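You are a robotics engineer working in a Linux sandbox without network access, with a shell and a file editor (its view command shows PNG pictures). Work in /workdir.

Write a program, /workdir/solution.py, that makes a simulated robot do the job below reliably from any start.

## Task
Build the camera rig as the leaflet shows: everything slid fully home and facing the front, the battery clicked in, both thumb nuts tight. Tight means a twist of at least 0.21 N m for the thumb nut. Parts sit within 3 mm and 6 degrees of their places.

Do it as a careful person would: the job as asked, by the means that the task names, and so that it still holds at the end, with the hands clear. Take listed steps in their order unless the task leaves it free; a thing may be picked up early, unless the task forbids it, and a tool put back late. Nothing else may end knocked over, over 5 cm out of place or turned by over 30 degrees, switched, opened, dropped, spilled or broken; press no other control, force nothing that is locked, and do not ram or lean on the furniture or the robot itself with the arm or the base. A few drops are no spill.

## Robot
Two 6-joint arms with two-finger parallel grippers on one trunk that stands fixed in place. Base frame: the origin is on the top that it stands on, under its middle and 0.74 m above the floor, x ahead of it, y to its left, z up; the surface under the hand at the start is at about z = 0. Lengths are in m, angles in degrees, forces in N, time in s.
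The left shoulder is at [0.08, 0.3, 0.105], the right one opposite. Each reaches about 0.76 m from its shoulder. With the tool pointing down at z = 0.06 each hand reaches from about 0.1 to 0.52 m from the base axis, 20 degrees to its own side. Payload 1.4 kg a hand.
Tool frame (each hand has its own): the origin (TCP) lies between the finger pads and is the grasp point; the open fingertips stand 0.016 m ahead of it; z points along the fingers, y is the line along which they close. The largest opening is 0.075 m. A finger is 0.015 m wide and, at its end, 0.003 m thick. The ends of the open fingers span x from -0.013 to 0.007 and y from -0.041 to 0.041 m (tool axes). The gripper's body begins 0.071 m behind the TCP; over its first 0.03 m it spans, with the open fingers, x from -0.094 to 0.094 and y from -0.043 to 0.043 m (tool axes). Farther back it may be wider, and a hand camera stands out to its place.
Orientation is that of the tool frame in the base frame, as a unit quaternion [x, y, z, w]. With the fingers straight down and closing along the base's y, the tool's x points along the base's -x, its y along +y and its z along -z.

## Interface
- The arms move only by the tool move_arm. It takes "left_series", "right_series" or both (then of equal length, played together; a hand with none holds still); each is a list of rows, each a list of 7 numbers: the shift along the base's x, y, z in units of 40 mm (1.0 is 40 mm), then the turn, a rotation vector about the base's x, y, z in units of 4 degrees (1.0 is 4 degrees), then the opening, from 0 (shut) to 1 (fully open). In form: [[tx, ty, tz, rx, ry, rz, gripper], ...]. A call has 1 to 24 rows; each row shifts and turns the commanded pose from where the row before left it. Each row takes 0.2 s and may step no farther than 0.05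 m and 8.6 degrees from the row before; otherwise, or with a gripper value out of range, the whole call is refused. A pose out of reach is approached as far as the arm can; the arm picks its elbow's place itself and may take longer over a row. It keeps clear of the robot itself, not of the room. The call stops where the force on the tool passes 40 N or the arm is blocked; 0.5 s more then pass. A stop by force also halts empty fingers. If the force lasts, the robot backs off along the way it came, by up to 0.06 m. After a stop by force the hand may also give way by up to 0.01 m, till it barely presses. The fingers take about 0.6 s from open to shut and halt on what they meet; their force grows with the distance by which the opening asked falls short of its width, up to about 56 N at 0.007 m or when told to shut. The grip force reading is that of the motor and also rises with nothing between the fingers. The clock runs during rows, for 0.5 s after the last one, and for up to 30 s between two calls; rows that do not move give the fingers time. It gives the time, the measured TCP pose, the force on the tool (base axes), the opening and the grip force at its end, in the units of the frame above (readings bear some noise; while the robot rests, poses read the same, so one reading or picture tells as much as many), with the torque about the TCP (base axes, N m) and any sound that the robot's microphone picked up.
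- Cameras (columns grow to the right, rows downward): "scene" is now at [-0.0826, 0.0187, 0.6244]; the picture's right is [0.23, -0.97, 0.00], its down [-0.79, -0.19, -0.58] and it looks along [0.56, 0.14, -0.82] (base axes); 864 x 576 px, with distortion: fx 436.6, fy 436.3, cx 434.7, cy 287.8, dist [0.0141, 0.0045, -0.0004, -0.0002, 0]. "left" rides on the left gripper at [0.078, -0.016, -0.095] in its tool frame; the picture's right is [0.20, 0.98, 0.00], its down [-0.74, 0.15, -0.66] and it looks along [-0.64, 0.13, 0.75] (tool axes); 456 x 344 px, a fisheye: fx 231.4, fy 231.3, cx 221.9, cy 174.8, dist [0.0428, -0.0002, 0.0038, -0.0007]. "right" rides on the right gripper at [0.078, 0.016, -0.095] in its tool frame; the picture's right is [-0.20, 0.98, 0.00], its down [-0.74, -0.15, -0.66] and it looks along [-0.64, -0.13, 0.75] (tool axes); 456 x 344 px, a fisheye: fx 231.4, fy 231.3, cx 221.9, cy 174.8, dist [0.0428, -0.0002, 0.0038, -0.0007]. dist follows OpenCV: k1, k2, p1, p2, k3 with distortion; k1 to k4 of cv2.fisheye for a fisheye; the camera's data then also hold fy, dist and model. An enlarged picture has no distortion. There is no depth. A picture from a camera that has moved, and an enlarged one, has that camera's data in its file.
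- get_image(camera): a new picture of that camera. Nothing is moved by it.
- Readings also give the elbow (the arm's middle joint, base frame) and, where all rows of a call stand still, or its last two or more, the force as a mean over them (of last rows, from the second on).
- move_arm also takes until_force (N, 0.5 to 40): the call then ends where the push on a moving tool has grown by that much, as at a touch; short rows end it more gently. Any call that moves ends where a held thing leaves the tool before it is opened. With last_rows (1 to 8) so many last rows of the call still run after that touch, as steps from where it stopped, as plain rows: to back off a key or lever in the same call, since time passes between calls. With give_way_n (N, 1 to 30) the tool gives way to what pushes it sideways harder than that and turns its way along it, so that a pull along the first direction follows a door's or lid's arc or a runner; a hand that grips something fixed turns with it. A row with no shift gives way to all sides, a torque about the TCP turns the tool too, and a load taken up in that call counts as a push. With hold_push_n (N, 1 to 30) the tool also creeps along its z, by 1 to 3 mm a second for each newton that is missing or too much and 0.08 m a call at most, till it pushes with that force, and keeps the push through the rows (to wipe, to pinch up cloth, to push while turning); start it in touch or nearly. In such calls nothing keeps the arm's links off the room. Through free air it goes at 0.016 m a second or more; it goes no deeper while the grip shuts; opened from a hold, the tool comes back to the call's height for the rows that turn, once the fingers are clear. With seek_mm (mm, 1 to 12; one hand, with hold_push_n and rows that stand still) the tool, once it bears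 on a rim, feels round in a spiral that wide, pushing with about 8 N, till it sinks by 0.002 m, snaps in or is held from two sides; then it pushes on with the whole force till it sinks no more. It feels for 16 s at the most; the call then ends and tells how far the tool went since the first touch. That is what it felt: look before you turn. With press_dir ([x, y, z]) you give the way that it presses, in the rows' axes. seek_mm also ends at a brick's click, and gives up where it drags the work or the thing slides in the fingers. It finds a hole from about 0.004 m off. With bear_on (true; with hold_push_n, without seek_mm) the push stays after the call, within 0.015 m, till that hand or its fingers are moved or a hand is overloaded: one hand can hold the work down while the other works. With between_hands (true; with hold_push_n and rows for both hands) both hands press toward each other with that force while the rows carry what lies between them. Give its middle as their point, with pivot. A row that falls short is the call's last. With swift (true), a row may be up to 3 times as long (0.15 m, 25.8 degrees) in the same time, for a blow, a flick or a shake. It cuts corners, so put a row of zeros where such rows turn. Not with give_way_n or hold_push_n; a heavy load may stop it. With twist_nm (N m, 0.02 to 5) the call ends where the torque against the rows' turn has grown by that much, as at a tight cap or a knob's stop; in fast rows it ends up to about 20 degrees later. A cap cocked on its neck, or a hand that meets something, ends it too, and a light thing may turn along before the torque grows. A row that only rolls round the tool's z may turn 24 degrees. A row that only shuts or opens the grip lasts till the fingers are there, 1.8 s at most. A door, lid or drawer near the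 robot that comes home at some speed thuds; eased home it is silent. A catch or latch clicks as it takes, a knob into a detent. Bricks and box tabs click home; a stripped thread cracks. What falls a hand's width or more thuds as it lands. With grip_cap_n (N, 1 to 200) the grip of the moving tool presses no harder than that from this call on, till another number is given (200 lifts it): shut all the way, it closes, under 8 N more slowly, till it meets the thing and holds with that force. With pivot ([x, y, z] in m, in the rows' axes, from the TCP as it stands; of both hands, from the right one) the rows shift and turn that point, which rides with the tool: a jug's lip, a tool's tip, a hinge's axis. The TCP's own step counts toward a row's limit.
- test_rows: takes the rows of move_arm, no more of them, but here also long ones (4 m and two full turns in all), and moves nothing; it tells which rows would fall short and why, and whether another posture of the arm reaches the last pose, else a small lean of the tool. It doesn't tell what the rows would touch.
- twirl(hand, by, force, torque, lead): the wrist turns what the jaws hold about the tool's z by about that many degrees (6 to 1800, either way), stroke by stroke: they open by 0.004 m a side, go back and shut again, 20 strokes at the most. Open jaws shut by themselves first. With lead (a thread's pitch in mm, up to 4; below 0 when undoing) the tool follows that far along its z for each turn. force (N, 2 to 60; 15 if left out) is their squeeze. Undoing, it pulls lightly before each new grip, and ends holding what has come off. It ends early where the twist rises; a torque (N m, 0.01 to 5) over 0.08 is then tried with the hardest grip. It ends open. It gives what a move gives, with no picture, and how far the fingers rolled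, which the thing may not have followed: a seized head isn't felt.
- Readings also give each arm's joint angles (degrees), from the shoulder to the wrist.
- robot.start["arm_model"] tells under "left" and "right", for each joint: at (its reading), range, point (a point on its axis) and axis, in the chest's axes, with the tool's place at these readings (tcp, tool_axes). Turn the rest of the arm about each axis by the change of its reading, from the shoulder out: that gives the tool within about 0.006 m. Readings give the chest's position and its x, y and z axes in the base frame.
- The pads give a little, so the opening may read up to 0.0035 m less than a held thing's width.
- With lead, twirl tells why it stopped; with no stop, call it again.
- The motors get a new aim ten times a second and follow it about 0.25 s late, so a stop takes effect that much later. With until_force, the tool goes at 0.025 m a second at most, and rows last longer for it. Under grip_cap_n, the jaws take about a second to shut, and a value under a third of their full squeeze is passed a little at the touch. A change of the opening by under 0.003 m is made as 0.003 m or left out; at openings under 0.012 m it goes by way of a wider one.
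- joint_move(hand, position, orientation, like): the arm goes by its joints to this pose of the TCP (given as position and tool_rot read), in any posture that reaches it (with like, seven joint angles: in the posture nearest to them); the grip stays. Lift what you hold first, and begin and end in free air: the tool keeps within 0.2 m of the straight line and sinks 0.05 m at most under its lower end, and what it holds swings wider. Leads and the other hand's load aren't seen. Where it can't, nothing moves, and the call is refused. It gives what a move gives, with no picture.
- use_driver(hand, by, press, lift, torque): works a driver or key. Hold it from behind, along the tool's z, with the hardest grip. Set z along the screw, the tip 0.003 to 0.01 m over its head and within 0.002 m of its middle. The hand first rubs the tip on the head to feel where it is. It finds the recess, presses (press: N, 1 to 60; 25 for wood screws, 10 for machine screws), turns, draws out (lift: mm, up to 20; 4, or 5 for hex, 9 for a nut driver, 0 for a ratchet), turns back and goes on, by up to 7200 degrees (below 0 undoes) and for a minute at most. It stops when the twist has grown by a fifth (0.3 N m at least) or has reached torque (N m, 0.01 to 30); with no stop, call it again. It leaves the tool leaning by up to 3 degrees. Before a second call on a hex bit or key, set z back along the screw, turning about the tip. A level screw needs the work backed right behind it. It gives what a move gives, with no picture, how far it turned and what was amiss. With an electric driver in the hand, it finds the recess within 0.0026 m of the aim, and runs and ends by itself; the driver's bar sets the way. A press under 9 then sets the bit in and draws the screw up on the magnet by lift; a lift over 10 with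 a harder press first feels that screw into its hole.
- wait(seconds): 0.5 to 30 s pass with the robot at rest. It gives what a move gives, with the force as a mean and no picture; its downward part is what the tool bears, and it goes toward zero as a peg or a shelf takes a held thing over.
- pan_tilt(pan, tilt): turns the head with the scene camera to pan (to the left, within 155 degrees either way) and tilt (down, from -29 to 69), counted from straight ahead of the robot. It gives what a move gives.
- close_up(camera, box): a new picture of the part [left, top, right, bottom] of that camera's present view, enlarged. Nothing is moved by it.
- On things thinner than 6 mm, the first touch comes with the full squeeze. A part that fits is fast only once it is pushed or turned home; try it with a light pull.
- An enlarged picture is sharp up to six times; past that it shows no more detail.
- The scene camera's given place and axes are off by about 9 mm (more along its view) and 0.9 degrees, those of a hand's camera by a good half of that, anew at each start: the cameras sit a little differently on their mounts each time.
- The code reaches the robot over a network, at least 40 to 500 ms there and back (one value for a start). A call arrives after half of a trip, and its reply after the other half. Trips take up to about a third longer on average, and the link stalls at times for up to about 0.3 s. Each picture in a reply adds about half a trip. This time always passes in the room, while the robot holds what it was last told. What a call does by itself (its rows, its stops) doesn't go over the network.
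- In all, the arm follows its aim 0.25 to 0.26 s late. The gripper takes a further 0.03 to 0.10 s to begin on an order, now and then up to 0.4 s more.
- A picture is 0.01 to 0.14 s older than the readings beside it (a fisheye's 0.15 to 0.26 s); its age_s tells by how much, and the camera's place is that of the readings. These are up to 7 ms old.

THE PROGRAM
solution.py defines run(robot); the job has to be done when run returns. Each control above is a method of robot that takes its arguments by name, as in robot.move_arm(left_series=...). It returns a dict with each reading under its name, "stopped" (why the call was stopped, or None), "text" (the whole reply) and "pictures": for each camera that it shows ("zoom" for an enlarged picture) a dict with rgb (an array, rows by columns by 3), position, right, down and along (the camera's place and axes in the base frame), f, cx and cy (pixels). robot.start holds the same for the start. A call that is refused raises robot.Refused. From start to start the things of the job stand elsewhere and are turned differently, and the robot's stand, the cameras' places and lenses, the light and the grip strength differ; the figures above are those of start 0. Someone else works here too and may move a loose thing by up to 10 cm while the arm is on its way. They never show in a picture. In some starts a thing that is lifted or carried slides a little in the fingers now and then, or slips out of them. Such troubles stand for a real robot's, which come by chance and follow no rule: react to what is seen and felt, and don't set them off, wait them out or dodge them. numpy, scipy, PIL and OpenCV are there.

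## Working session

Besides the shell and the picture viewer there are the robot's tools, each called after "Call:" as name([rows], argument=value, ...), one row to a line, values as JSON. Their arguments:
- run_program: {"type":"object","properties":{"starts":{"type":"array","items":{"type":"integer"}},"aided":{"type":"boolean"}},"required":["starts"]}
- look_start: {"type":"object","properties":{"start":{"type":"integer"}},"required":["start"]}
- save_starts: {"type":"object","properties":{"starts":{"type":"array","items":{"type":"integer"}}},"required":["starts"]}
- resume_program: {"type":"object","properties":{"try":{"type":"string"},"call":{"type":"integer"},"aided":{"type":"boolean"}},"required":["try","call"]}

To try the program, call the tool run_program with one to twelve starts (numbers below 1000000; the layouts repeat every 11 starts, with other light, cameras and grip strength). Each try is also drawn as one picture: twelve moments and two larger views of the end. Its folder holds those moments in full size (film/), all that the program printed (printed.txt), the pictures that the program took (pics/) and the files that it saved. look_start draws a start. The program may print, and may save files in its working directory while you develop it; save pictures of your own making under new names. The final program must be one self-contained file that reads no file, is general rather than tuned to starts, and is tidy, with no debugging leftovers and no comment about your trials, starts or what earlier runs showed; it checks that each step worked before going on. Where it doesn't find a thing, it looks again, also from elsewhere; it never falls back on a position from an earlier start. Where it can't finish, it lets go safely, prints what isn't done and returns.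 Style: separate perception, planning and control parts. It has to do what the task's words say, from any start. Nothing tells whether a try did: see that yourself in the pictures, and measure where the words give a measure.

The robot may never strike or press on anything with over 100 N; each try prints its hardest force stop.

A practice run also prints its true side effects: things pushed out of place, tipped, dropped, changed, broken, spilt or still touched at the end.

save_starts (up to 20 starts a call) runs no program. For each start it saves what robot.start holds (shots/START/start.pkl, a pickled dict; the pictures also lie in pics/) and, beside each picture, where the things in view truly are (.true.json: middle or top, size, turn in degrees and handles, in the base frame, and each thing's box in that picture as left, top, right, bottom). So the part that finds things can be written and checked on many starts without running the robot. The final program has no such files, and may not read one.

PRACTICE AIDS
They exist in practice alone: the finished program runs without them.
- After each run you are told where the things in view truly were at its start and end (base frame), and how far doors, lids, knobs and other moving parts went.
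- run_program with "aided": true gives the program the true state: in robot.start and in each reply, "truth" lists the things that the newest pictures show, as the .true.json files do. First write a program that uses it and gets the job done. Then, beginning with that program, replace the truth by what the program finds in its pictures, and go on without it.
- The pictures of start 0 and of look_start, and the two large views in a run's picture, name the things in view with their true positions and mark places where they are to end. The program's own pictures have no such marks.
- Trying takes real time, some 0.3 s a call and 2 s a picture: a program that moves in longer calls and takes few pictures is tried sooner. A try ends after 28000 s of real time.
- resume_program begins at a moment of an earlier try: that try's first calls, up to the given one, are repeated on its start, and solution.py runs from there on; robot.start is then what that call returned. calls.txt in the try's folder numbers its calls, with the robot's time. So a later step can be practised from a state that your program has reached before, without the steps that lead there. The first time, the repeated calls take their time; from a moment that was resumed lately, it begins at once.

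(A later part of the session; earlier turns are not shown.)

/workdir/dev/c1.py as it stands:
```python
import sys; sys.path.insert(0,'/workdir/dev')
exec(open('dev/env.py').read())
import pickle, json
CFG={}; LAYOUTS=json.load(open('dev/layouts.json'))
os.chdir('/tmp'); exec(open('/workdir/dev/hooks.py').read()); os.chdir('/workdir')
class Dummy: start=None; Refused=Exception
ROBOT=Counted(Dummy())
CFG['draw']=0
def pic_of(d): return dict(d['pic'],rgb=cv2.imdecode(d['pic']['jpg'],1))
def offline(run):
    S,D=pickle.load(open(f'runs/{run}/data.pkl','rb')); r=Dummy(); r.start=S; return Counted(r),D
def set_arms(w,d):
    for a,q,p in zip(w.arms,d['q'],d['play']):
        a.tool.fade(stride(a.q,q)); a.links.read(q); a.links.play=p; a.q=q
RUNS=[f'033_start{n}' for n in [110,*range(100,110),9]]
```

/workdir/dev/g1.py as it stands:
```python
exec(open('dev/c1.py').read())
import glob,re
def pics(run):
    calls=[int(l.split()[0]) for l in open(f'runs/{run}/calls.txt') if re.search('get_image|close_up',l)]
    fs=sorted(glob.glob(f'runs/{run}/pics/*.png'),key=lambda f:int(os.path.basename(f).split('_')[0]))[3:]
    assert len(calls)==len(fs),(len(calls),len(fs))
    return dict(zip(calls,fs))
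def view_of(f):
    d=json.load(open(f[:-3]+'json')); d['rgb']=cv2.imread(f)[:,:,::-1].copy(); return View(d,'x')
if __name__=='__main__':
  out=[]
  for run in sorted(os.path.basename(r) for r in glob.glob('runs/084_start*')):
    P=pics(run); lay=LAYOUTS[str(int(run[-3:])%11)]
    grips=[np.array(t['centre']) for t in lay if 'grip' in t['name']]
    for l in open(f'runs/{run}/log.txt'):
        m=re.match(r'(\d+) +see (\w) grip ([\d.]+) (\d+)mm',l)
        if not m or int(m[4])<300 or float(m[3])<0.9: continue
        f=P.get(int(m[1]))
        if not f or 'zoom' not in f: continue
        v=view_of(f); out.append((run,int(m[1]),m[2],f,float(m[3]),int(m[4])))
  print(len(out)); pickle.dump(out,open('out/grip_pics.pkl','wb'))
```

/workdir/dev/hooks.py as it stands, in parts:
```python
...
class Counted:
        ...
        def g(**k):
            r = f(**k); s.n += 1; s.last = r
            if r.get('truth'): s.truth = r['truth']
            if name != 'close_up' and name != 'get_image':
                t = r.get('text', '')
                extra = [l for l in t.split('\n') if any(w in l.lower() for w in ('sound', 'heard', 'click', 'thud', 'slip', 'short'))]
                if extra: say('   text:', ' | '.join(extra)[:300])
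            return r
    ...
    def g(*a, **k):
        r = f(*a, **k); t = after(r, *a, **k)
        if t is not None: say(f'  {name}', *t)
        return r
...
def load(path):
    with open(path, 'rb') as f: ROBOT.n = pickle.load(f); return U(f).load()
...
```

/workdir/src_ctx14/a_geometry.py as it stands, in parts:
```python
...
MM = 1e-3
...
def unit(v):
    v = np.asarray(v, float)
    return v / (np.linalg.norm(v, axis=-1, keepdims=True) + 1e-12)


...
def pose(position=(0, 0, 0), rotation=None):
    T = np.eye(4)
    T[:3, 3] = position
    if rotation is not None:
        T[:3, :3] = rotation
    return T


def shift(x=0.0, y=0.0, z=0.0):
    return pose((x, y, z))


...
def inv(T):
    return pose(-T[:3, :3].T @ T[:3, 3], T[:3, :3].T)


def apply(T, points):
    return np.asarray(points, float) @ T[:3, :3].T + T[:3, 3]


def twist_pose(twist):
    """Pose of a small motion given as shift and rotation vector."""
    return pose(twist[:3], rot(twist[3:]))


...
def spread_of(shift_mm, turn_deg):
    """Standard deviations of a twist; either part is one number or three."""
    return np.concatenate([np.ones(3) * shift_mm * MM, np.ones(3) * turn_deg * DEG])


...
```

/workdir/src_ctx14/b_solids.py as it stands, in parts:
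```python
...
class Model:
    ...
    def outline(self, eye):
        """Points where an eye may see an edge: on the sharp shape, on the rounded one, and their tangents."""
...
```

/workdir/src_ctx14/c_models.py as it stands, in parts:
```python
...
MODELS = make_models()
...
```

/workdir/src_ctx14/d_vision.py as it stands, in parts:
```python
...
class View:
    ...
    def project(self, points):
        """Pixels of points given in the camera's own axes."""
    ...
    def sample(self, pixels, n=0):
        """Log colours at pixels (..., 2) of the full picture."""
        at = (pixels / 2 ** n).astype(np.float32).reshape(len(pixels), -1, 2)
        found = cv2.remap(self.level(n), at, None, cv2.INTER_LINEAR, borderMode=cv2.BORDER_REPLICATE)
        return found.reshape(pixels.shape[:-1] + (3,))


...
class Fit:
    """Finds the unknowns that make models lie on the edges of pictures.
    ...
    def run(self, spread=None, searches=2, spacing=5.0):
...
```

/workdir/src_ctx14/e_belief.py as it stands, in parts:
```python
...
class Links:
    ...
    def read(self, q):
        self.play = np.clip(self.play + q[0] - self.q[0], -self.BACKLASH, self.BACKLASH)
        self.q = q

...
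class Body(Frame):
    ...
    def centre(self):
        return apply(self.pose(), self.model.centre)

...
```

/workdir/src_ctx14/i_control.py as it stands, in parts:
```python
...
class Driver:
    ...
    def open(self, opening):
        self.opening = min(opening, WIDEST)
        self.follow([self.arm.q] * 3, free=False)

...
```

View /workdir/out/a.png

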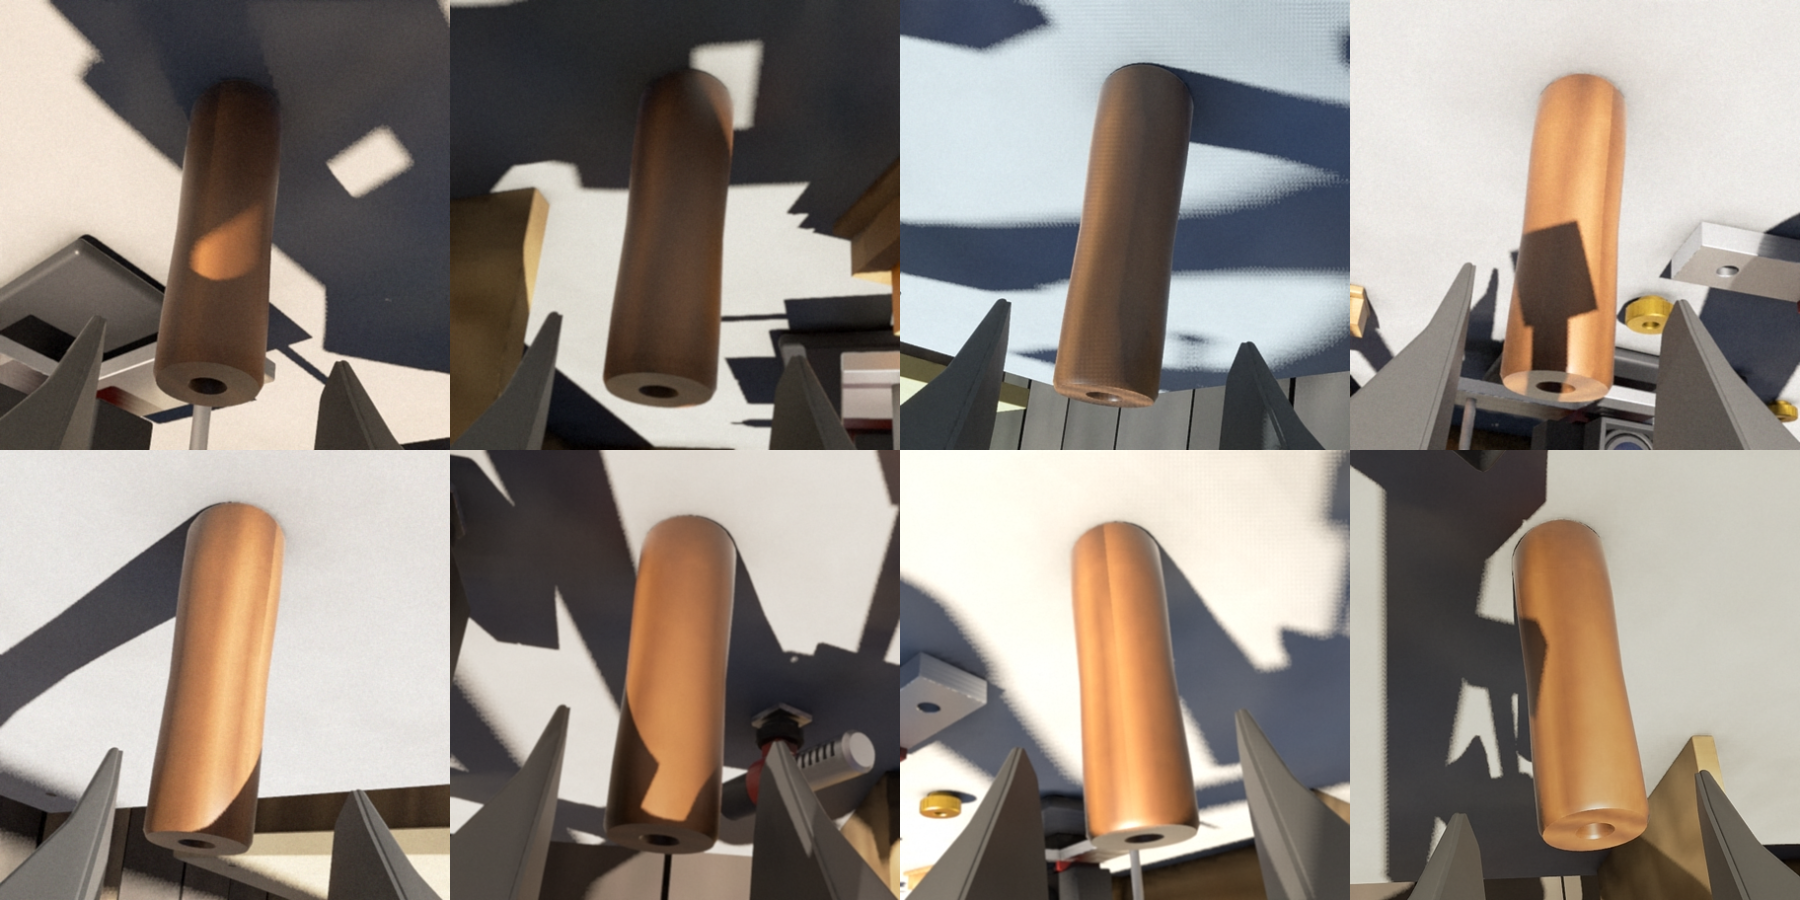

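```bash
cd /workdir; cat src/d_vision.py
```

```text
# =====================================================================================
# Perception: fitting models to the edges in pictures
# =====================================================================================

class View:
    """A picture with its lens and with the camera's place as the robot gives it."""

    def __init__(self, picture, camera):
        self.camera, self.rgb = camera, np.asarray(picture["rgb"])
        axes = np.array([picture["right"], picture["down"], picture["along"]], float).T
        self.given = pose(picture["position"], Rotation.from_matrix(axes).as_matrix())
        self.f = float(picture["f"])
        self.scale = np.array([self.f, picture.get("fy", self.f)], float)
        self.centre = np.array([picture["cx"], picture["cy"]], float)
        self.lens, self.dist = picture.get("model"), picture.get("dist")
        self.size = np.array(self.rgb.shape[1::-1])
        self._levels = []

    def project(self, points):
        """Pixels of points given in the camera's own axes."""
        z = points[..., 2:]
        if self.lens == "fisheye":
            radius = np.linalg.norm(points[..., :2], axis=-1, keepdims=True) + 1e-12
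            angle = np.minimum(np.arctan2(radius, z), 1.5)
            flat = points[..., :2] / radius * angle * np.polyval([*self.dist[::-1], 1], angle ** 2)
        else:
            flat = points[..., :2] / np.maximum(z, 1e-3)
            if self.lens is not None:
                k1, k2, p1, p2, k3 = self.dist
                square = (flat ** 2).sum(-1, keepdims=True)
                skew = 2 * flat * (flat @ [p2, p1])[..., None] + square * [p2, p1]
                flat = flat * np.polyval([k3, k2, k1, 1], square) + skew
        return flat * self.scale + self.centre

    def shows(self, pixels, border=2.0):
        inside = ((pixels > border) & (pixels < self.size - 1 - border)).all(-1)
        if self.lens == "fisheye":
            inside &= np.linalg.norm(pixels - self.centre, axis=-1) < 1.08 * self.f - border
        return inside

    def level(self, n):
        """The picture's log colours, halved n times."""
        if not self._levels:
            self._levels.append(np.log(cv2.GaussianBlur(self.rgb.astype(np.float32), (0, 0), 0.7) + DARK_FLOOR))
        while len(self._levels) <= n:
            self._levels.append(cv2.pyrDown(self._levels[-1]))
        return self._levels[n]

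    def sample(self, pixels, n=0):
        """Log colours at pixels (..., 2) of the full picture."""
        at = (pixels / 2 ** n).astype(np.float32).reshape(len(pixels), -1, 2)
        found = cv2.remap(self.level(n), at, None, cv2.INTER_LINEAR, borderMode=cv2.BORDER_REPLICATE)
        return found.reshape(pixels.shape[:-1] + (3,))


DARK_FLOOR = 12.0


def trace(models, poses, eye, rays):
    """What rays from an eye hit first: distances, normals, log colours and the models' numbers."""
    t = np.where(rays[:, 2] < -1e-3, -(eye[2] + 0.3 * MM) / np.minimum(rays[:, 2], -1e-3), np.inf)
    normals, which = np.tile(Z, (len(rays), 1)), np.full(len(rays), -1)
    colours = np.where(t[:, None] < 1.2, np.array(TABLE_COLOUR, float), np.nan)
    for i, (model, T) in enumerate(zip(models, poses)):
        back = np.linalg.inv(T)
        ways = rays @ back[:3, :3].T
        stretch = np.linalg.norm(ways, axis=1)
        hit, normal, solid = model.cast(apply(back, eye), ways / stretch[:, None])
        first = hit / stretch < t
        t[first], which[first] = hit[first] / stretch[first], i
        normals[first], colours[first] = unit(normal[first] @ back[:3, :3]), model.colours[solid[first]]
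    return t, normals, np.log(colours + DARK_FLOOR), which


def unhidden(screens, eye, points):
    """Whether nothing of some placed models stands between an eye and points."""
    return trace(*zip(*screens), eye, unit(points - eye))[0] > np.linalg.norm(points - eye, axis=1) - 2 * MM


class Edges:
    """The edge points of some models that one view should show."""

    def __init__(self, view, camera, models, poses, wanted, spacing, limit=260):
        eye, to_camera = camera[:3, 3], inv(camera)
        found = [(np.zeros((0, 3)),) * 3 + (np.zeros(0, int), np.zeros(0))]
        for i in wanted:
            T = poses[i]
            sharp, points, tangents = models[i].outline(apply(np.linalg.inv(T), eye))
            sharp, points, tangents = apply(T, sharp), apply(T, points), tangents @ T[:3, :3].T
            local = apply(to_camera, points)
            pixels = view.project(local)
            length = np.linalg.norm(view.project(local + Model.STEP * tangents @ camera[:3, :3]) - pixels, axis=1)
            length *= view.shows(pixels, 4) & (local[:, 2] > 0.02)
            gap = max(spacing, length.sum() / (2 * limit))
            keep = np.flatnonzero(np.diff(np.floor(np.cumsum(np.minimum(length / gap, 1))), prepend=0) > 0)
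            found.append((sharp[keep], points[keep], tangents[keep], np.full(len(keep), i),
                          Model.STEP * np.maximum(1, gap / length[keep])))
        sharp, points, tangents, body, span = [np.concatenate(column) for column in zip(*found)]
        distance = np.linalg.norm(sharp - eye, axis=1)
        rays = unit(sharp - eye)
        across = unit(np.cross(rays, tangents))
        offset = across * (0.25 * MM / distance[:, None])
        t, normals, colours, which = [a.reshape((2, len(rays)) + a.shape[1:]) for a in
                                      trace(models, poses, eye, unit(np.vstack([rays + offset, rays - offset])))]
        slack = 0.5 * MM + 0.6 * MM / np.maximum(np.abs((normals * rays).sum(-1)), 0.06)
        step = colours[0] - colours[1]
        bend = (normals[0] * normals[1]).sum(1) < 0.9
        jump = np.minimum(t.max(0), 9) - np.minimum(t.min(0), 9) > 2 * MM + slack.max(0)
        paint = np.nan_to_num(np.abs(step).max(1), nan=1) > 0.2
        keep = ((t > distance - slack).all(0) & ((which == body) & (t < distance + slack)).any(0)
                & (bend | jump | paint))
        self.view, self.points, self.body, self.span = view, points[keep], body[keep], span[keep]
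        self.step, self.distance, across = np.nan_to_num(step[keep]), distance[keep], across[keep]
        self.plain = (~paint & ~bend)[keep]
        local = apply(to_camera, self.points)
        self.pixels = view.project(local)
        slopes = np.stack([view.project(local + 1e-5 * axis) - self.pixels for axis in camera[:3, :3]], 2) / 1e-5
        along = unit((slopes @ tangents[keep, :, None])[..., 0])
        self.normals = along[:, ::-1] * [1, -1]
        self.normals *= np.sign((self.normals * (slopes @ across[..., None])[..., 0]).sum(1))[:, None]
        self.gradient = (self.normals[:, None] @ slopes)[:, 0]

    def peaks(self, level, reach, count=5):
        """The picture's edges across each point: their offsets in pixels and how well they suit it (0 to 1)."""
        size = 2 ** level
        offsets = np.arange(-reach - 2, reach + 3) * size
        along = self.normals[:, ::-1] * [1, -1]
        pixels = (self.pixels[:, None, None] + offsets[:, None, None] * self.normals[:, None, None]
                  + (np.arange(-2, 3) * 1.3 * size)[:, None] * along[:, None, None])
        colours = self.view.sample(pixels, level)
        slope = colours[:, 2:] - colours[:, :-2]
        mean = slope.mean(2)
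        light = mean.mean(2)
        expected_light = self.step.mean(1, keepdims=True)
        expected_hue = self.step - expected_light
        wrong_way = (np.abs(expected_light) > 0.7) & (light * expected_light < 0)
        grey = np.abs(light) * np.where(wrong_way, 0.15, 1.0)
        hue = np.maximum(((mean - light[..., None]) * unit(expected_hue)[:, None]).sum(2), 0)
        coloured = np.linalg.norm(expected_hue, axis=1, keepdims=True) > 0.3
        strength = np.where(coloured, 0.8 * hue + 0.03 * grey, grey)
        skew = np.abs((colours[:, 1:-1, 3:] - colours[:, 1:-1, :2]).mean((2, 3))) * 0.5
        before, here, after = strength[:, :-2], strength[:, 1:-1], strength[:, 2:]
        weight = here ** 2 / (here ** 2 + 0.03 ** 2 + (1.5 * skew[:, 1:-1]) ** 2)
        weight *= 0.6 + 0.4 * here / (here + 0.15)
        weight *= (here > before) & (here >= after) & self.view.shows(pixels[:, 2:-2, 2], size)
        between = np.clip(0.5 * (before - after) / np.minimum(before - 2 * here + after, -1e-9), -0.5, 0.5)
        best = np.argsort(-weight, axis=1)[:, :count]
        return (np.take_along_axis(offsets[2:-2] + between * size, best, 1),
                np.take_along_axis(weight, best, 1))


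class Fit:
    """Finds the unknowns that make models lie on the edges of pictures.

    place(x) gives the cameras' poses and the bodies' poses; x has a normal prior.
    Only the wanted bodies are fitted, the others just hide them.
    """

    def __init__(self, views, models, wanted, place, covariance, start=None):
        self.views, self.models, self.wanted, self.place = views, models, list(wanted), place
        self.prior = np.linalg.inv(covariance)
        self.x = np.zeros(len(covariance)) if start is None else np.array(start, float)
        self.covariance = covariance
        self.random = np.random.default_rng(0)
        self.support, self.length, self.score = {}, {}, 0.0

    def motions(self):
        """Poses of cameras and bodies, and their twists per unknown."""
        cameras, poses = self.place(self.x)
        frames = np.array([*cameras, *poses])
        twists = np.zeros((len(frames), 6, len(self.x)))
        back = np.linalg.inv(frames)
        for k in range(len(self.x)):
            moved = self.place(self.x + 1e-6 * np.eye(len(self.x))[k])
            change = (np.array([*moved[0], *moved[1]]) - frames) @ back / 1e-6
            twists[:, :, k] = change[:, [0, 1, 2, 2, 0, 1], [3, 3, 3, 1, 2, 0]]
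        return cameras, poses, twists[:len(cameras)], twists[len(cameras):]

    def measure(self, spread, spacing):
        """Edge candidates for all model points, searched as far as the covariance `spread` lets them stray."""
        cameras, poses, camera_twists, body_twists = self.motions()
        rows = []
        for view, camera, camera_twist in zip(self.views, cameras, camera_twists):
            edges = Edges(view, camera, self.models, poses, self.wanted, spacing)
            if not len(edges.points):
                continue
            lever = np.hstack([edges.gradient, np.cross(edges.points, edges.gradient)])
            slopes = (lever[:, None] @ (body_twists[edges.body] - camera_twist))[:, 0]
            stray = 2.5 * np.percentile(np.sqrt(((slopes @ spread) * slopes).sum(1)), 85) + 3
            level = int(np.clip(np.ceil(np.log2(stray / 22)), 0, 3))
            offsets, weights = edges.peaks(level, int(min(stray / 2 ** level, 30)) + 1, 6)
            per_metre = np.linalg.norm(edges.gradient, axis=1)
            noise = np.hypot(0.8 * 2 ** level, 0.25 * MM * per_metre)
            worth = np.minimum(edges.span / (6 * MM), 1) * np.where(edges.plain, 0.4, 1.0)
            rows.append((slopes / noise[:, None], offsets / noise[:, None], weights, worth, edges.body, edges.span))
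        return [np.concatenate(column) for column in zip(*rows)] if rows else None

    def search(self, slopes, offsets, weights, worth, spread):
        """The best step within the spread, by sifting random steps."""
        pick = self.random.permutation(len(slopes))[:350]
        share = worth[pick] * worth.sum() / worth[pick].sum()
        slopes, half = slopes[pick].astype(np.float32), 80
        grid = np.arange(-half, half + 1) / 2
        row = (np.arange(len(pick)) * len(grid) + half)[None]
        root = np.linalg.cholesky(spread + 1e-14 * np.eye(len(spread)))
        steps = self.random.normal(size=(2500, len(spread))) @ root.T * 1.1
        for width, stride in ((2.2, 0.45), (1.8, 0.3), (1.5, 0.2), (1.3, 0.12), (1.1, 0.07), (1.0, 0.04)):
            table = (weights[pick, :, None] * np.exp(-0.5 * ((grid - offsets[pick, :, None]) / width) ** 2)).max(1)
            table = (np.log(0.25 + table) * share[:, None]).astype(np.float32).ravel()
            index = np.clip(np.rint(2 * steps.astype(np.float32) @ slopes.T), -half, half).astype(np.int32)
            total = self.x + steps
            value = table[index + row].sum(1) - 0.5 * ((total @ self.prior) * total).sum(1)
            best = steps[np.argsort(-value)[:40]]
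            fresh = self.random.normal(size=(800, len(spread))) @ root.T * stride * self.random.uniform(0.2, 1, (800, 1))
            mates = best[self.random.integers(0, 40, (2, 800))]
            fresh += (mates[0] - mates[1]) * self.random.uniform(0, 0.8, (800, 1))
            steps = np.vstack([best, np.tile(best, (20, 1)) + fresh])
        return best[0]

    def settle(self, step, slopes, offsets, weights, worth, body, span):
        for width in (2.0, 1.6, 1.3, 1.1, 1.0, 1.0, 1.0):
            near = weights * np.exp(-0.5 * ((offsets - (slopes @ step)[:, None]) / width) ** 2)
            trust = near / (near.sum(1, keepdims=True) + 0.25) * worth[:, None]
            information = slopes.T @ (slopes * trust.sum(1)[:, None]) + self.prior
            step = np.linalg.solve(information, slopes.T @ (trust * offsets).sum(1) - self.prior @ self.x)
        self.x, self.covariance = self.x + step, np.linalg.inv(information)
        match = near.max(1)
        for i in self.wanted:
            mine = body == i
            self.length[i] = span[mine].sum()
            self.support[i] = (match * worth)[mine].sum() / (worth[mine].sum() + 1e-9)
        self.score = (np.log(0.25 + match) * worth).sum() / worth.sum() - math.log(0.25)

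    def run(self, spread=None, searches=2, spacing=5.0):
        spread = self.covariance if spread is None else spread
        for round_ in range(searches + 2):
            found = self.measure(spread, spacing)
            if found is None:
                self.support, self.length = {i: 0.0 for i in self.wanted}, {i: 0.0 for i in self.wanted}
                break
            step = self.search(*found[:4], spread) if round_ < searches else np.zeros(len(self.x))
            self.settle(step, *found)
            narrowed = spread / 9 + self.covariance
            spread = narrowed if round_ + 1 < searches else 2 * self.covariance
        return self
```

```bash
cd /workdir; cat > dev/g2.py <<'E'
import sys
src=open('dev/g1.py').read().split("if __name__")[0]; exec(src)
L=pickle.load(open('out/grip_pics.pkl','rb'))
keys=[('084_start144',371),('084_start145',335),('084_start146',355),('084_start148',295),('084_start148',431),('084_start149',361),('084_start151',298),('084_start152',276)]
pts=[((208,385,108),(237,100,88)),((210,388,113),(240,92,86)),((206,394,104),(248,85,88)),((206,386,108),(232,96,84)),((198,392,110),(238,75,90)),((212,387,113),(240,88,88)),((245,387,106),(216,92,86)),((245,379,105),(207,92,86))]
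model=MODELS['grip']
prof=[];ims=[]
for k,(top,foot) in zip(keys,pts):
    e=next(e for e in L if e[:2]==k); v=view_of(e[3]); s=456/450
    P=[]
    for (u,w,d),dia in ((top,0.028),(foot,0.028)):
        z=v.f*dia/(d*s); P.append(np.array([(u*s-v.centre[0])/v.f*z,(w*s-v.centre[1])/v.f*z,z]))
    ax=unit(P[0]-P[1]); R=Rotation.align_vectors([ax],[Z])[0].as_matrix()
    Tc=pose((P[0]+P[1])/2-0.0475*ax,R)   # grip in camera
    cam=shift(z=0.0)@inv(Tc)
    cov=np.diag(spread_of(6,8)**2)
    mid=pose(model.centre)
    f=Fit([v],[model],[0],lambda x:([mid@twist_pose(x)@inv(mid)@cam],[np.eye(4)]),cov).run(searches=3)
    C=mid@twist_pose(f.x)@inv(mid)@cam
    eye=C[:3,3]; toward=unit(eye*[1,1,0]); side=np.cross(Z,toward)
    zs=np.arange(1,95,1.)*MM; rs=np.arange(11,18,0.05)*MM
    row=[]
    im=cv2.resize(v.rgb[:,:,::-1],(912,912))
    for sg in (-1,1):
        D=np.linalg.norm(eye[:2]); sh=rs/D
        pt=rs[None,:,None]*(sh[None,:,None]*toward+sg*np.sqrt(1-sh**2)[None,:,None]*side)+zs[:,None,None]*Z
        px=v.project(apply(inv(C),pt.reshape(-1,3))).reshape(len(zs),len(rs),2)
        c=v.sample(px); c=np.exp(c); g=(c[:,:,0]-c[:,:,2])/ (c.sum(2))
        d=-(g[:,8:]-g[:,:-8]); r=rs[4:-4][d.argmax(1)]; row.append(r)
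    prof.append(np.mean(row,0)/MM)
    # foot: near rim of the silhouette, in the plane of axis and eye
    out=model.outline(eye)[1]; 
    for p in v.project(apply(inv(C),out)): cv2.circle(im,tuple(int(a) for a in (p*2+0.5)),1,(0,255,0),-1)
    ims.append(im[80:860,250:650])
    print(k,round(f.score,2),'dist',np.round(np.linalg.norm(eye-model.centre),3),'elev',np.round(np.degrees(np.arctan2(eye[2],np.linalg.norm(eye[:2]))),0))
prof=np.array(prof)
for z,r,sd in zip(zs,np.median(prof,0),prof.std(0)):
    if round(z/MM)%3==0 or z<0.008 or z>0.088: print(round(z/MM),round(r,2),round(sd,2))
cv2.imwrite('out/a.png',np.hstack([ims[i] for i in (2,3,4,6,7)]))
E
python3 dev/g2.py
```

```text
('084_start144', 371) 0.94 dist 0.179 elev 48.0
('084_start145', 335) 0.96 dist 0.172 elev 44.0
('084_start146', 355) 1.01 dist 0.17 elev 39.0
('084_start148', 295) 1.14 dist 0.154 elev 46.0
('084_start148', 431) 0.94 dist 0.172 elev 39.0
('084_start149', 361) 0.92 dist 0.167 elev 43.0
('084_start151', 298) 1.03 dist 0.142 elev 44.0
('084_start152', 276) 1.06 dist 0.182 elev 46.0
1 13.96 0.61
2 13.93 0.75
3 13.99 0.55
4 13.84 0.77
5 14.26 0.6
6 14.18 0.42
7 14.35 0.45
9 14.46 0.53
12 14.51 0.44
15 14.75 0.27
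18 14.73 0.45
21 14.81 0.28
24 14.6 0.35
27 14.53 0.39
30 14.44 0.5
33 14.31 0.28
36 14.24 0.3
39 14.2 0.27
42 14.16 0.26
45 14.1 0.27
48 14.0 0.57
51 14.06 0.43
54 14.15 0.4
57 14.26 0.15
60 14.23 0.27
63 14.38 0.24
66 14.49 0.19
69 14.54 0.27
72 14.6 0.39
75 14.68 0.16
78 14.71 0.17
81 14.64 0.34
84 14.76 0.27
87 14.83 0.31
89 14.7 0.27
90 14.66 0.4
91 14.68 0.36
92 14.65 0.24
93 14.54 0.32
94 14.31 0.54
```

View /workdir/out/a.png

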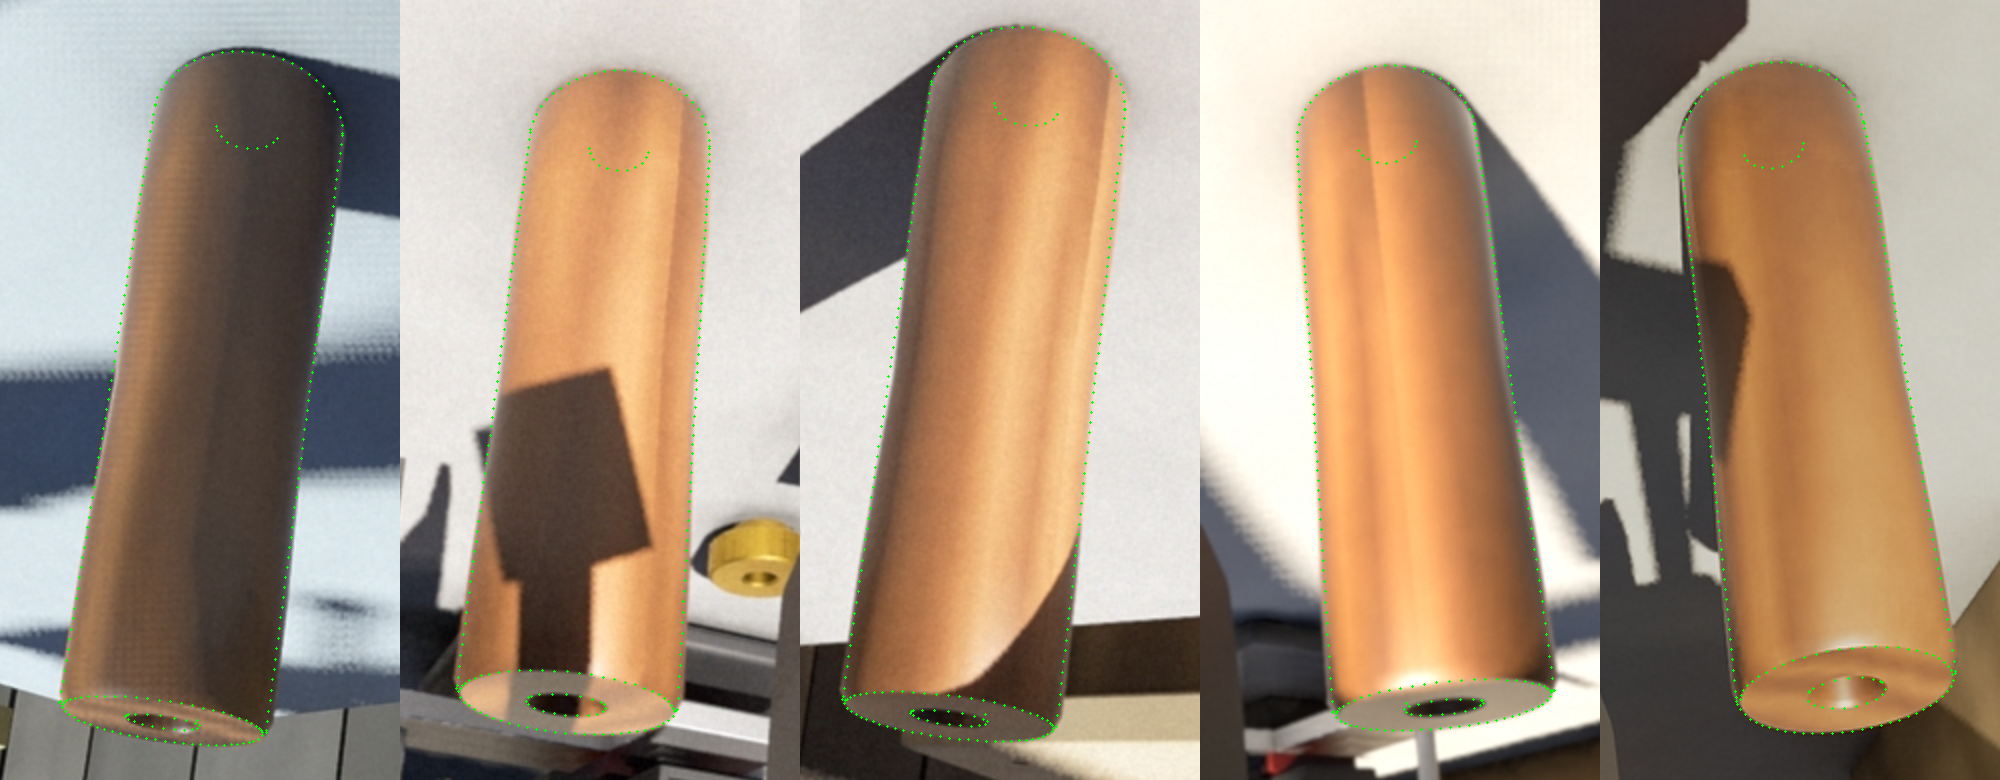

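```bash
cd /workdir; cat dev/hooks.py | head -150; grep -n "JOINTS = " -A22 src/*.py
```

```text
# ---- development hooks ----
import pickle, io, os, sys, time, json
np.set_printoptions(precision=2, suppress=True, linewidth=200)
class Counted:
    def __init__(s, robot, n=0): s.r = robot; s.n = n; s.start = robot.start; s.Refused = robot.Refused; s.truth = {}; s.last = None
    def __getattr__(s, name):
        f = getattr(s.r, name)
        def g(**k):
            r = f(**k); s.n += 1; s.last = r
            if r.get('truth'): s.truth = r['truth']
            if name != 'close_up' and name != 'get_image':
                t = r.get('text', '')
                extra = [l for l in t.split('\n') if any(w in l.lower() for w in ('sound', 'heard', 'click', 'thud', 'slip', 'short'))]
                if extra: say('   text:', ' | '.join(extra)[:300])
            return r
        return g
ROBOT = None
LOG = open('log.txt', 'w')
def fmt(a):
    if isinstance(a, np.ndarray) and a.shape == (6,): return '[' + ' '.join(f'{v:.1f}' for v in a / spread_of(1, 1)) + ']'
    if isinstance(a, (float, np.floating)): return f'{a:.4g}'
    return str(a)
def say(*a): LOG.write(f'{ROBOT.n if ROBOT else 0} ' + ' '.join(map(fmt, a)) + '\n'); LOG.flush()
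def spy(cls, name, after):
    f = getattr(cls, name) if isinstance(cls, type) else globals()[name]
    def g(*a, **k):
        r = f(*a, **k); t = after(r, *a, **k)
        if t is not None: say(f'  {name}', *t)
        return r
    if isinstance(cls, type): setattr(cls, name, g)
    else: globals()[name] = g
def mis(s):
    a, b, c = s.misfit(); return f'short {a/MM:.1f} beside {b/MM:.1f} turn {c/DEG:.1f}'
def frc(s): return np.round(s.host.pose()[:3, :3].T @ s.driver.force, 0)
def tiperr(s): return np.round((apply(s.body.pose_in(s.host), s.tips) - apply(s.joint.at(0), s.tips)) / MM, 1).tolist()
for _c in (Fitting, Shoeing): spy(_c, 'goes_in', lambda r, s, a: (a, r, tiperr(s), frc(s), f'w {s.arm.width/MM:.1f}'))
spy(Fitting, 'approach', lambda r, s: (tiperr(s), 'doubt', np.sqrt(np.diag(s.body.doubt(s.host)))))
spy(Fitting, 'wiggle', lambda r, s, *a: (float(a[0]), mis(s), frc(s), f'w {s.arm.width/MM:.1f}'))
spy(Fitting, 'slide_to', lambda r, s, *a: ('   ', mis(s), frc(s)))
spy(Fitting, 'advance', lambda r, s: (mis(s),))
spy(Sleeving, 'sight', lambda r, s, c: (s.joint.name, r, mis(s), f'askew {s.askew()/MM:.1f}'))
spy(Fitting, 'sight', lambda r, s, c: (s.joint.name, r, mis(s)))
spy(Fitting, 'has_shifted', lambda r, s: (r,) if r else None)
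spy(Fitting, 'regrasp', lambda r, s, *a: (mis(s), f'w {s.arm.width/MM:.1f}'))
spy(Screwing, 'twist', lambda r, s, a: (f'{r:.2f} h {s.short()/MM:.1f} w {s.arm.width/MM:.1f}',))
spy(Driver, 'home_in', lambda r, s, g, o, m, *t: (f'{m()/MM:.2f}',))
spy(Handler, 'reach', lambda r, s, b, h, *a: (pose_twist(inv(b.pose() @ h.tool()) @ h.arm.tool.pose()),))
spy(Handler, 'seize', lambda r, s, b, h, *a: None if b.joint else (f'{h.arm.width/MM:.1f}/{h.grasp.pinch.width}', ROBOT.last[h.arm.hand + '_grasp_force']))
spy(Handler, 'check_load', lambda r, s, a: (pose_twist(inv(a.load.grasp.pads()) @ inv(a.load.local) @ pose(a.load.grasp.pinch.contact())),))
def describe(leg):
    if leg is None: return 'NONE'
    T = leg.body.pose() @ leg.pick.tool()
    return f"{leg.body.kind} {leg.pick.arm.hand[0]}{leg.pick.grasp.pinch.centre}{'S'*leg.pick.grasp.skewed}{np.arccos(-T[2,2])/DEG:.0f}deg cost {leg.cost:.1f} " + ('PASS' if leg.taker else 'seat' if leg.goal is None else f'put {leg.goal[:2,3].round(2)}')
spy(None, 'plan_leg', lambda r, *a: (describe(r),))
spy(None, 'plan_stroke', lambda r, *a: (r and (r[0].hand, round(np.arccos(-r[1].tool[2, 2]) / DEG), 6 * len(r[2]) - 6),))
_learn = Driver.learn
def _l(s, start):
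    with open('follow.pkl', 'ab') as f: pickle.dump(dict(hand=s.arm.hand, start=start, q=s.arm.q, miss=s.command - s.lean * s.friction - s.bearing(s.arm.q) - s.arm.q, lean=s.lean.copy(), friction=s.friction.copy(), load=s.arm.load and s.arm.load.kind), f)
    _learn(s, start)
Driver.learn = _l
spy(Driver, 'has_lost_load', lambda r, s, look: ('ALARM', r, f'w {s.arm.width/MM:.1f}') if look else None)
spy(World, 'look_at_load', lambda r, s, a: None if r else ('NOT SEEN',))
_send = Driver.send
def _sd(s, commands, **o):
    c0 = s.command
    try: _send(s, commands, **o)
    except Trouble as t:
        if 'stopped' in str(t): say('   SEND from', np.round(c0 / DEG).tolist(), 'to', np.round(commands[-1] / DEG).tolist(), len(commands), 'at', np.round(s.arm.q / DEG).tolist(), s.force)
        raise
Driver.send = _sd
_tr = Trouble.__init__
def _t(s, *a): _tr(s, *a); say('TROUBLE', *a)
Trouble.__init__ = _t
SHARED = {**{'M' + k: v for k, v in MODELS.items()}, **{'H' + k: v for k, v in HANDLINGS.items()}}
class P(pickle.Pickler):
    def persistent_id(s, o):
        if isinstance(o, Counted): return 'robot'
        if isinstance(o, type) and globals().get(o.__name__) is o and o.__module__ == World.__module__: return 'C' + o.__name__
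        if isinstance(o, (Model, Handling)): return next(k for k, v in SHARED.items() if v is o)
class U(pickle.Unpickler):
    def persistent_load(s, k): return ROBOT if k == 'robot' else globals()[k[1:]] if k[0] == 'C' else SHARED[k]
Scout.__getstate__ = lambda s: {k: v for k, v in s.__dict__.items() if k != 'start'}
Finder.__getstate__ = lambda s: {**s.__dict__, 'patterns': {}}
def _gs(s): return {**s.__dict__, 'rgb': None, 'ov': None, '_levels': []}
View.__getstate__ = _gs
def save(state, tag):
    with open(f'state_{tag.replace(" ", "_")}.pkl', 'wb') as f: pickle.dump(ROBOT.n, f); P(f).dump(state)
    say('SAVED', tag)
def load(path):
    with open(path, 'rb') as f: ROBOT.n = pickle.load(f); return U(f).load()
_init = Sighting.__init__
SHOTS = [0]
def _sight(s, world, view, camera, frame, pieces, leeway=0.0):
    _init(s, world, view, camera, frame, pieces, leeway)
    s.view, s.name = view, getattr(frame, 'kind', 'tool')
    if s.length > 0 and CFG.get('draw', 1):
        cams, poses = s.fit.place(s.fit.x); s.px = Edges(view, cams[0], s.fit.models, poses, s.fit.wanted, 3, 1500).pixels
Sighting.__init__ = _sight
def _seen(s, w, view, camera, body, tell=True):
    if s.length > 0 and CFG.get('draw', 1):
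        if not hasattr(view, 'ov'): view.ov = (255 * (view.rgb[:, :, ::-1] / 255.) ** .6).astype('u1').copy(); view.n = ROBOT.n
        for x, y in np.rint(s.px).astype(int):
            if 0 <= y < view.ov.shape[0] and 0 <= x < view.ov.shape[1]: view.ov[y, x] = (255, 0, 255) if s.good else (0, 255, 255)
        cv2.imwrite(f'ov{view.n:04d}.jpg', view.ov, [1, 88])
    if s.length > 0 and tell: say('     see', camera.name[0], s.name, f'{s.score:.2f} {s.length*1e3:.0f}mm', s.fit.x, 'WIDE' * (np.ndim(s.leeway) > 0) + ('' if s.good else ' BAD' if s.shown else ' few'))
spy(World, 'best_sighting', _seen)
def _dump(s, w, view, camera, body):
    if body.kind == CFG.get('dump') and s.shown:
        with open(f'dump{ROBOT.n:04d}.pkl', 'wb') as f: pickle.dump(ROBOT.n, f); P(f).dump((w, view, camera, body, cv2.imencode('.jpg', view.rgb, [1, 97])[1]))
spy(World, 'best_sighting', _dump)
spy(Finder, 'bear_out', lambda r, s, c, b: (b.kind, 'lost' if b.astray else 'ok' if b.found_from is None else 'open'))
def kind_of(n): return {'leaflet': 'easel'}.get(n.split()[-1], n.split()[-1])
def layout_of(robot):
    tr = robot.start['truth']; tr = tr['things'] if isinstance(tr, dict) else tr
    st = next(t for t in tr if 'stand' in t['name'])
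    lay = min(LAYOUTS.values(), key=lambda l: np.linalg.norm(np.array(l[0]['centre']) - st['centre']))
    out = []
    for t in lay:
        n = kind_of(t['name']); T = flat_pose(*t['centre'][:2], t['yaw'] * DEG, .005 if n == 'filter' else 0)
        out.append((n, T @ rest(n, LYING) if t['tilt'] else T))
    return out
def truth_world(robot, w=None):
    w = w or World(robot)
    for n, T in layout_of(robot):
        b = next(b for b in w.missing() if b.kind == n); suppose(b, b.model, None, T, 1.5, 1, True); b.astray = False; b.certainty = 99; w.on_table.append(T[:2, 3])
    return w
TRUE = []
def off(kind, T):
    if not TRUE: return ''
    k = kind.replace('filled_', ''); m = MODELS[k]
    U = min((U for n, U in TRUE if n == k), key=lambda U: np.linalg.norm(apply(U, m.centre) - apply(T, m.centre)))
    d = np.linalg.norm(apply(U, m.centre) - apply(T, m.centre)) / MM; a = min(pose_gap(T @ S, U)[1] for S in symmetries_of(k)) / DEG
    return f'{"T" if d < 20 and a < 12 else "R" if d < 20 else "F"}{d:.0f}/{a:.0f}'
def _trials(r, s, body, view, camera, centre):
    if CFG.get('draw', 1) and r:
        best = max(r, key=lambda t: t.evidence).sighting; best.name = body.kind; _seen(best, s.world, view, camera, body, False)
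    return (camera.name[0], body.kind, ' '.join(f'[{off(body.kind, t.guess.pose)} g{t.guess.score:.2f} f{t.sighting.score:.2f} e{t.evidence:.0f}]' for t in r))
spy(Finder, 'trials', _trials)
spy(Finder, 'accept', lambda r, s, t, rv: (t.body.kind, off(t.body.kind, t.body.pose()), f'cert {t.body.certainty:.0f}', t.body.centre()))
spy(Finder, 'recall', lambda r, s, c, b: (b.kind, not b.astray))
spy(Finder, 'search', lambda r, s, c, *a: (c.name, 'missing', [b.kind for b in s.world.missing()], f'cpu {time.process_time():.0f}'))
spy(World, 'lose', lambda r, s, b: (b.kind,))
spy(Scout, 'go_to_lookout', lambda r, s, l: (len(l), r and r.hand, r and r.tool.pose()[:3, 3]))
spy(Scout, 'overlook', lambda r, s, b, h: (r,))
spy(Scout, 'calibrate', lambda r, s, a: (a.hand, np.round(a.links.errors[:6] / DEG, 1).tolist()))
import traceback
_persist = Job.persist
def _p(s, action, attempts):
src/h_grasps.py:221:JOINTS = (
src/h_grasps.py-222-    Joint("camera", "camera", "stand", (0, -11, 40), Y, 46, ((0, 16, 0),), FIRMLY, shoe=True),
src/h_grasps.py-223-    Joint("battery", "battery", "camera", (27.8, 16, 42), -Z, 27.5, ((-12, 0, 0), (12, 0, 0)), FIRMLY, last_stretch=10),
src/h_grasps.py-224-    Joint("hood", "hood", "camera", (0, -37, 14.5), Y, 16.5, ((0, 14.5, 25),), FIRMLY),
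src/h_grasps.py-225-    Joint("left grip", "grip", "stand", (-105, 5, 40), -Z, 124, FOOT, FIRMLY),
src/h_grasps.py-226-    Joint("right grip", "grip", "stand", (105, 5, 40), -Z, 124, FOOT, FIRMLY),
src/h_grasps.py-227-    Joint("top bar", "bar", "stand", (0, -6, 135), -Z, 29, ((-105, 11, 0), (105, 11, 0)), FIRMLY),
src/h_grasps.py-228-    Joint("left nut", "nut", "stand", (-105, 5, 147), -Z, 17, FOOT, LIGHTLY, last_stretch=7),
src/h_grasps.py-229-    Joint("right nut", "nut", "stand", (105, 5, 147), -Z, 17, FOOT, LIGHTLY, last_stretch=7),
src/h_grasps.py-230-    Joint("light", "light", "bar", (-45, 10.1, 12), Y, 25, ((0, 1.7, 0),), LIGHTLY, shoe=True),
src/h_grasps.py-231-    Joint("microphone", "microphone", "bar", (45, 6.0, 12), Y, 25, ((0, 5.8, 0),), LIGHTLY, shoe=True),
src/h_grasps.py-232-    Joint("filter", "filter", "light", (0, -7.2, 20.3), -Z, 39, ((-18, 0, 0), (18, 0, 0)), LIGHTLY),
src/h_grasps.py-233-    Joint("windshield", "windshield", "microphone", (0, -28, 18.5), Y, 40, ((0, 26, 15.5),), LIGHTLY))
src/h_grasps.py-234-
src/h_grasps.py-235-
src/h_grasps.py-236-def rest(kind, rotation=None):
src/h_grasps.py-237-    """A thing's pose on the table at the origin, with its middle above that."""
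src/h_grasps.py-238-    model, T = MODELS[kind], pose(rotation=rotation)
src/h_grasps.py-239-    corners = apply(T, model.corners)
src/h_grasps.py-240-    lowest = min([apply(T, block.corners)[:, 2].min() for block in model.blocks]
src/h_grasps.py-241-                 + [apply(T, [drum.start, drum.end])[:, 2].min() - drum.radius * np.linalg.norm(np.cross(T[2, :3], drum.axis))
src/h_grasps.py-242-                    for drum in model.drums])
src/h_grasps.py-243-    return shift(*(-(corners.min(0) + corners.max(0))[:2] / 2), -lowest) @ T
```

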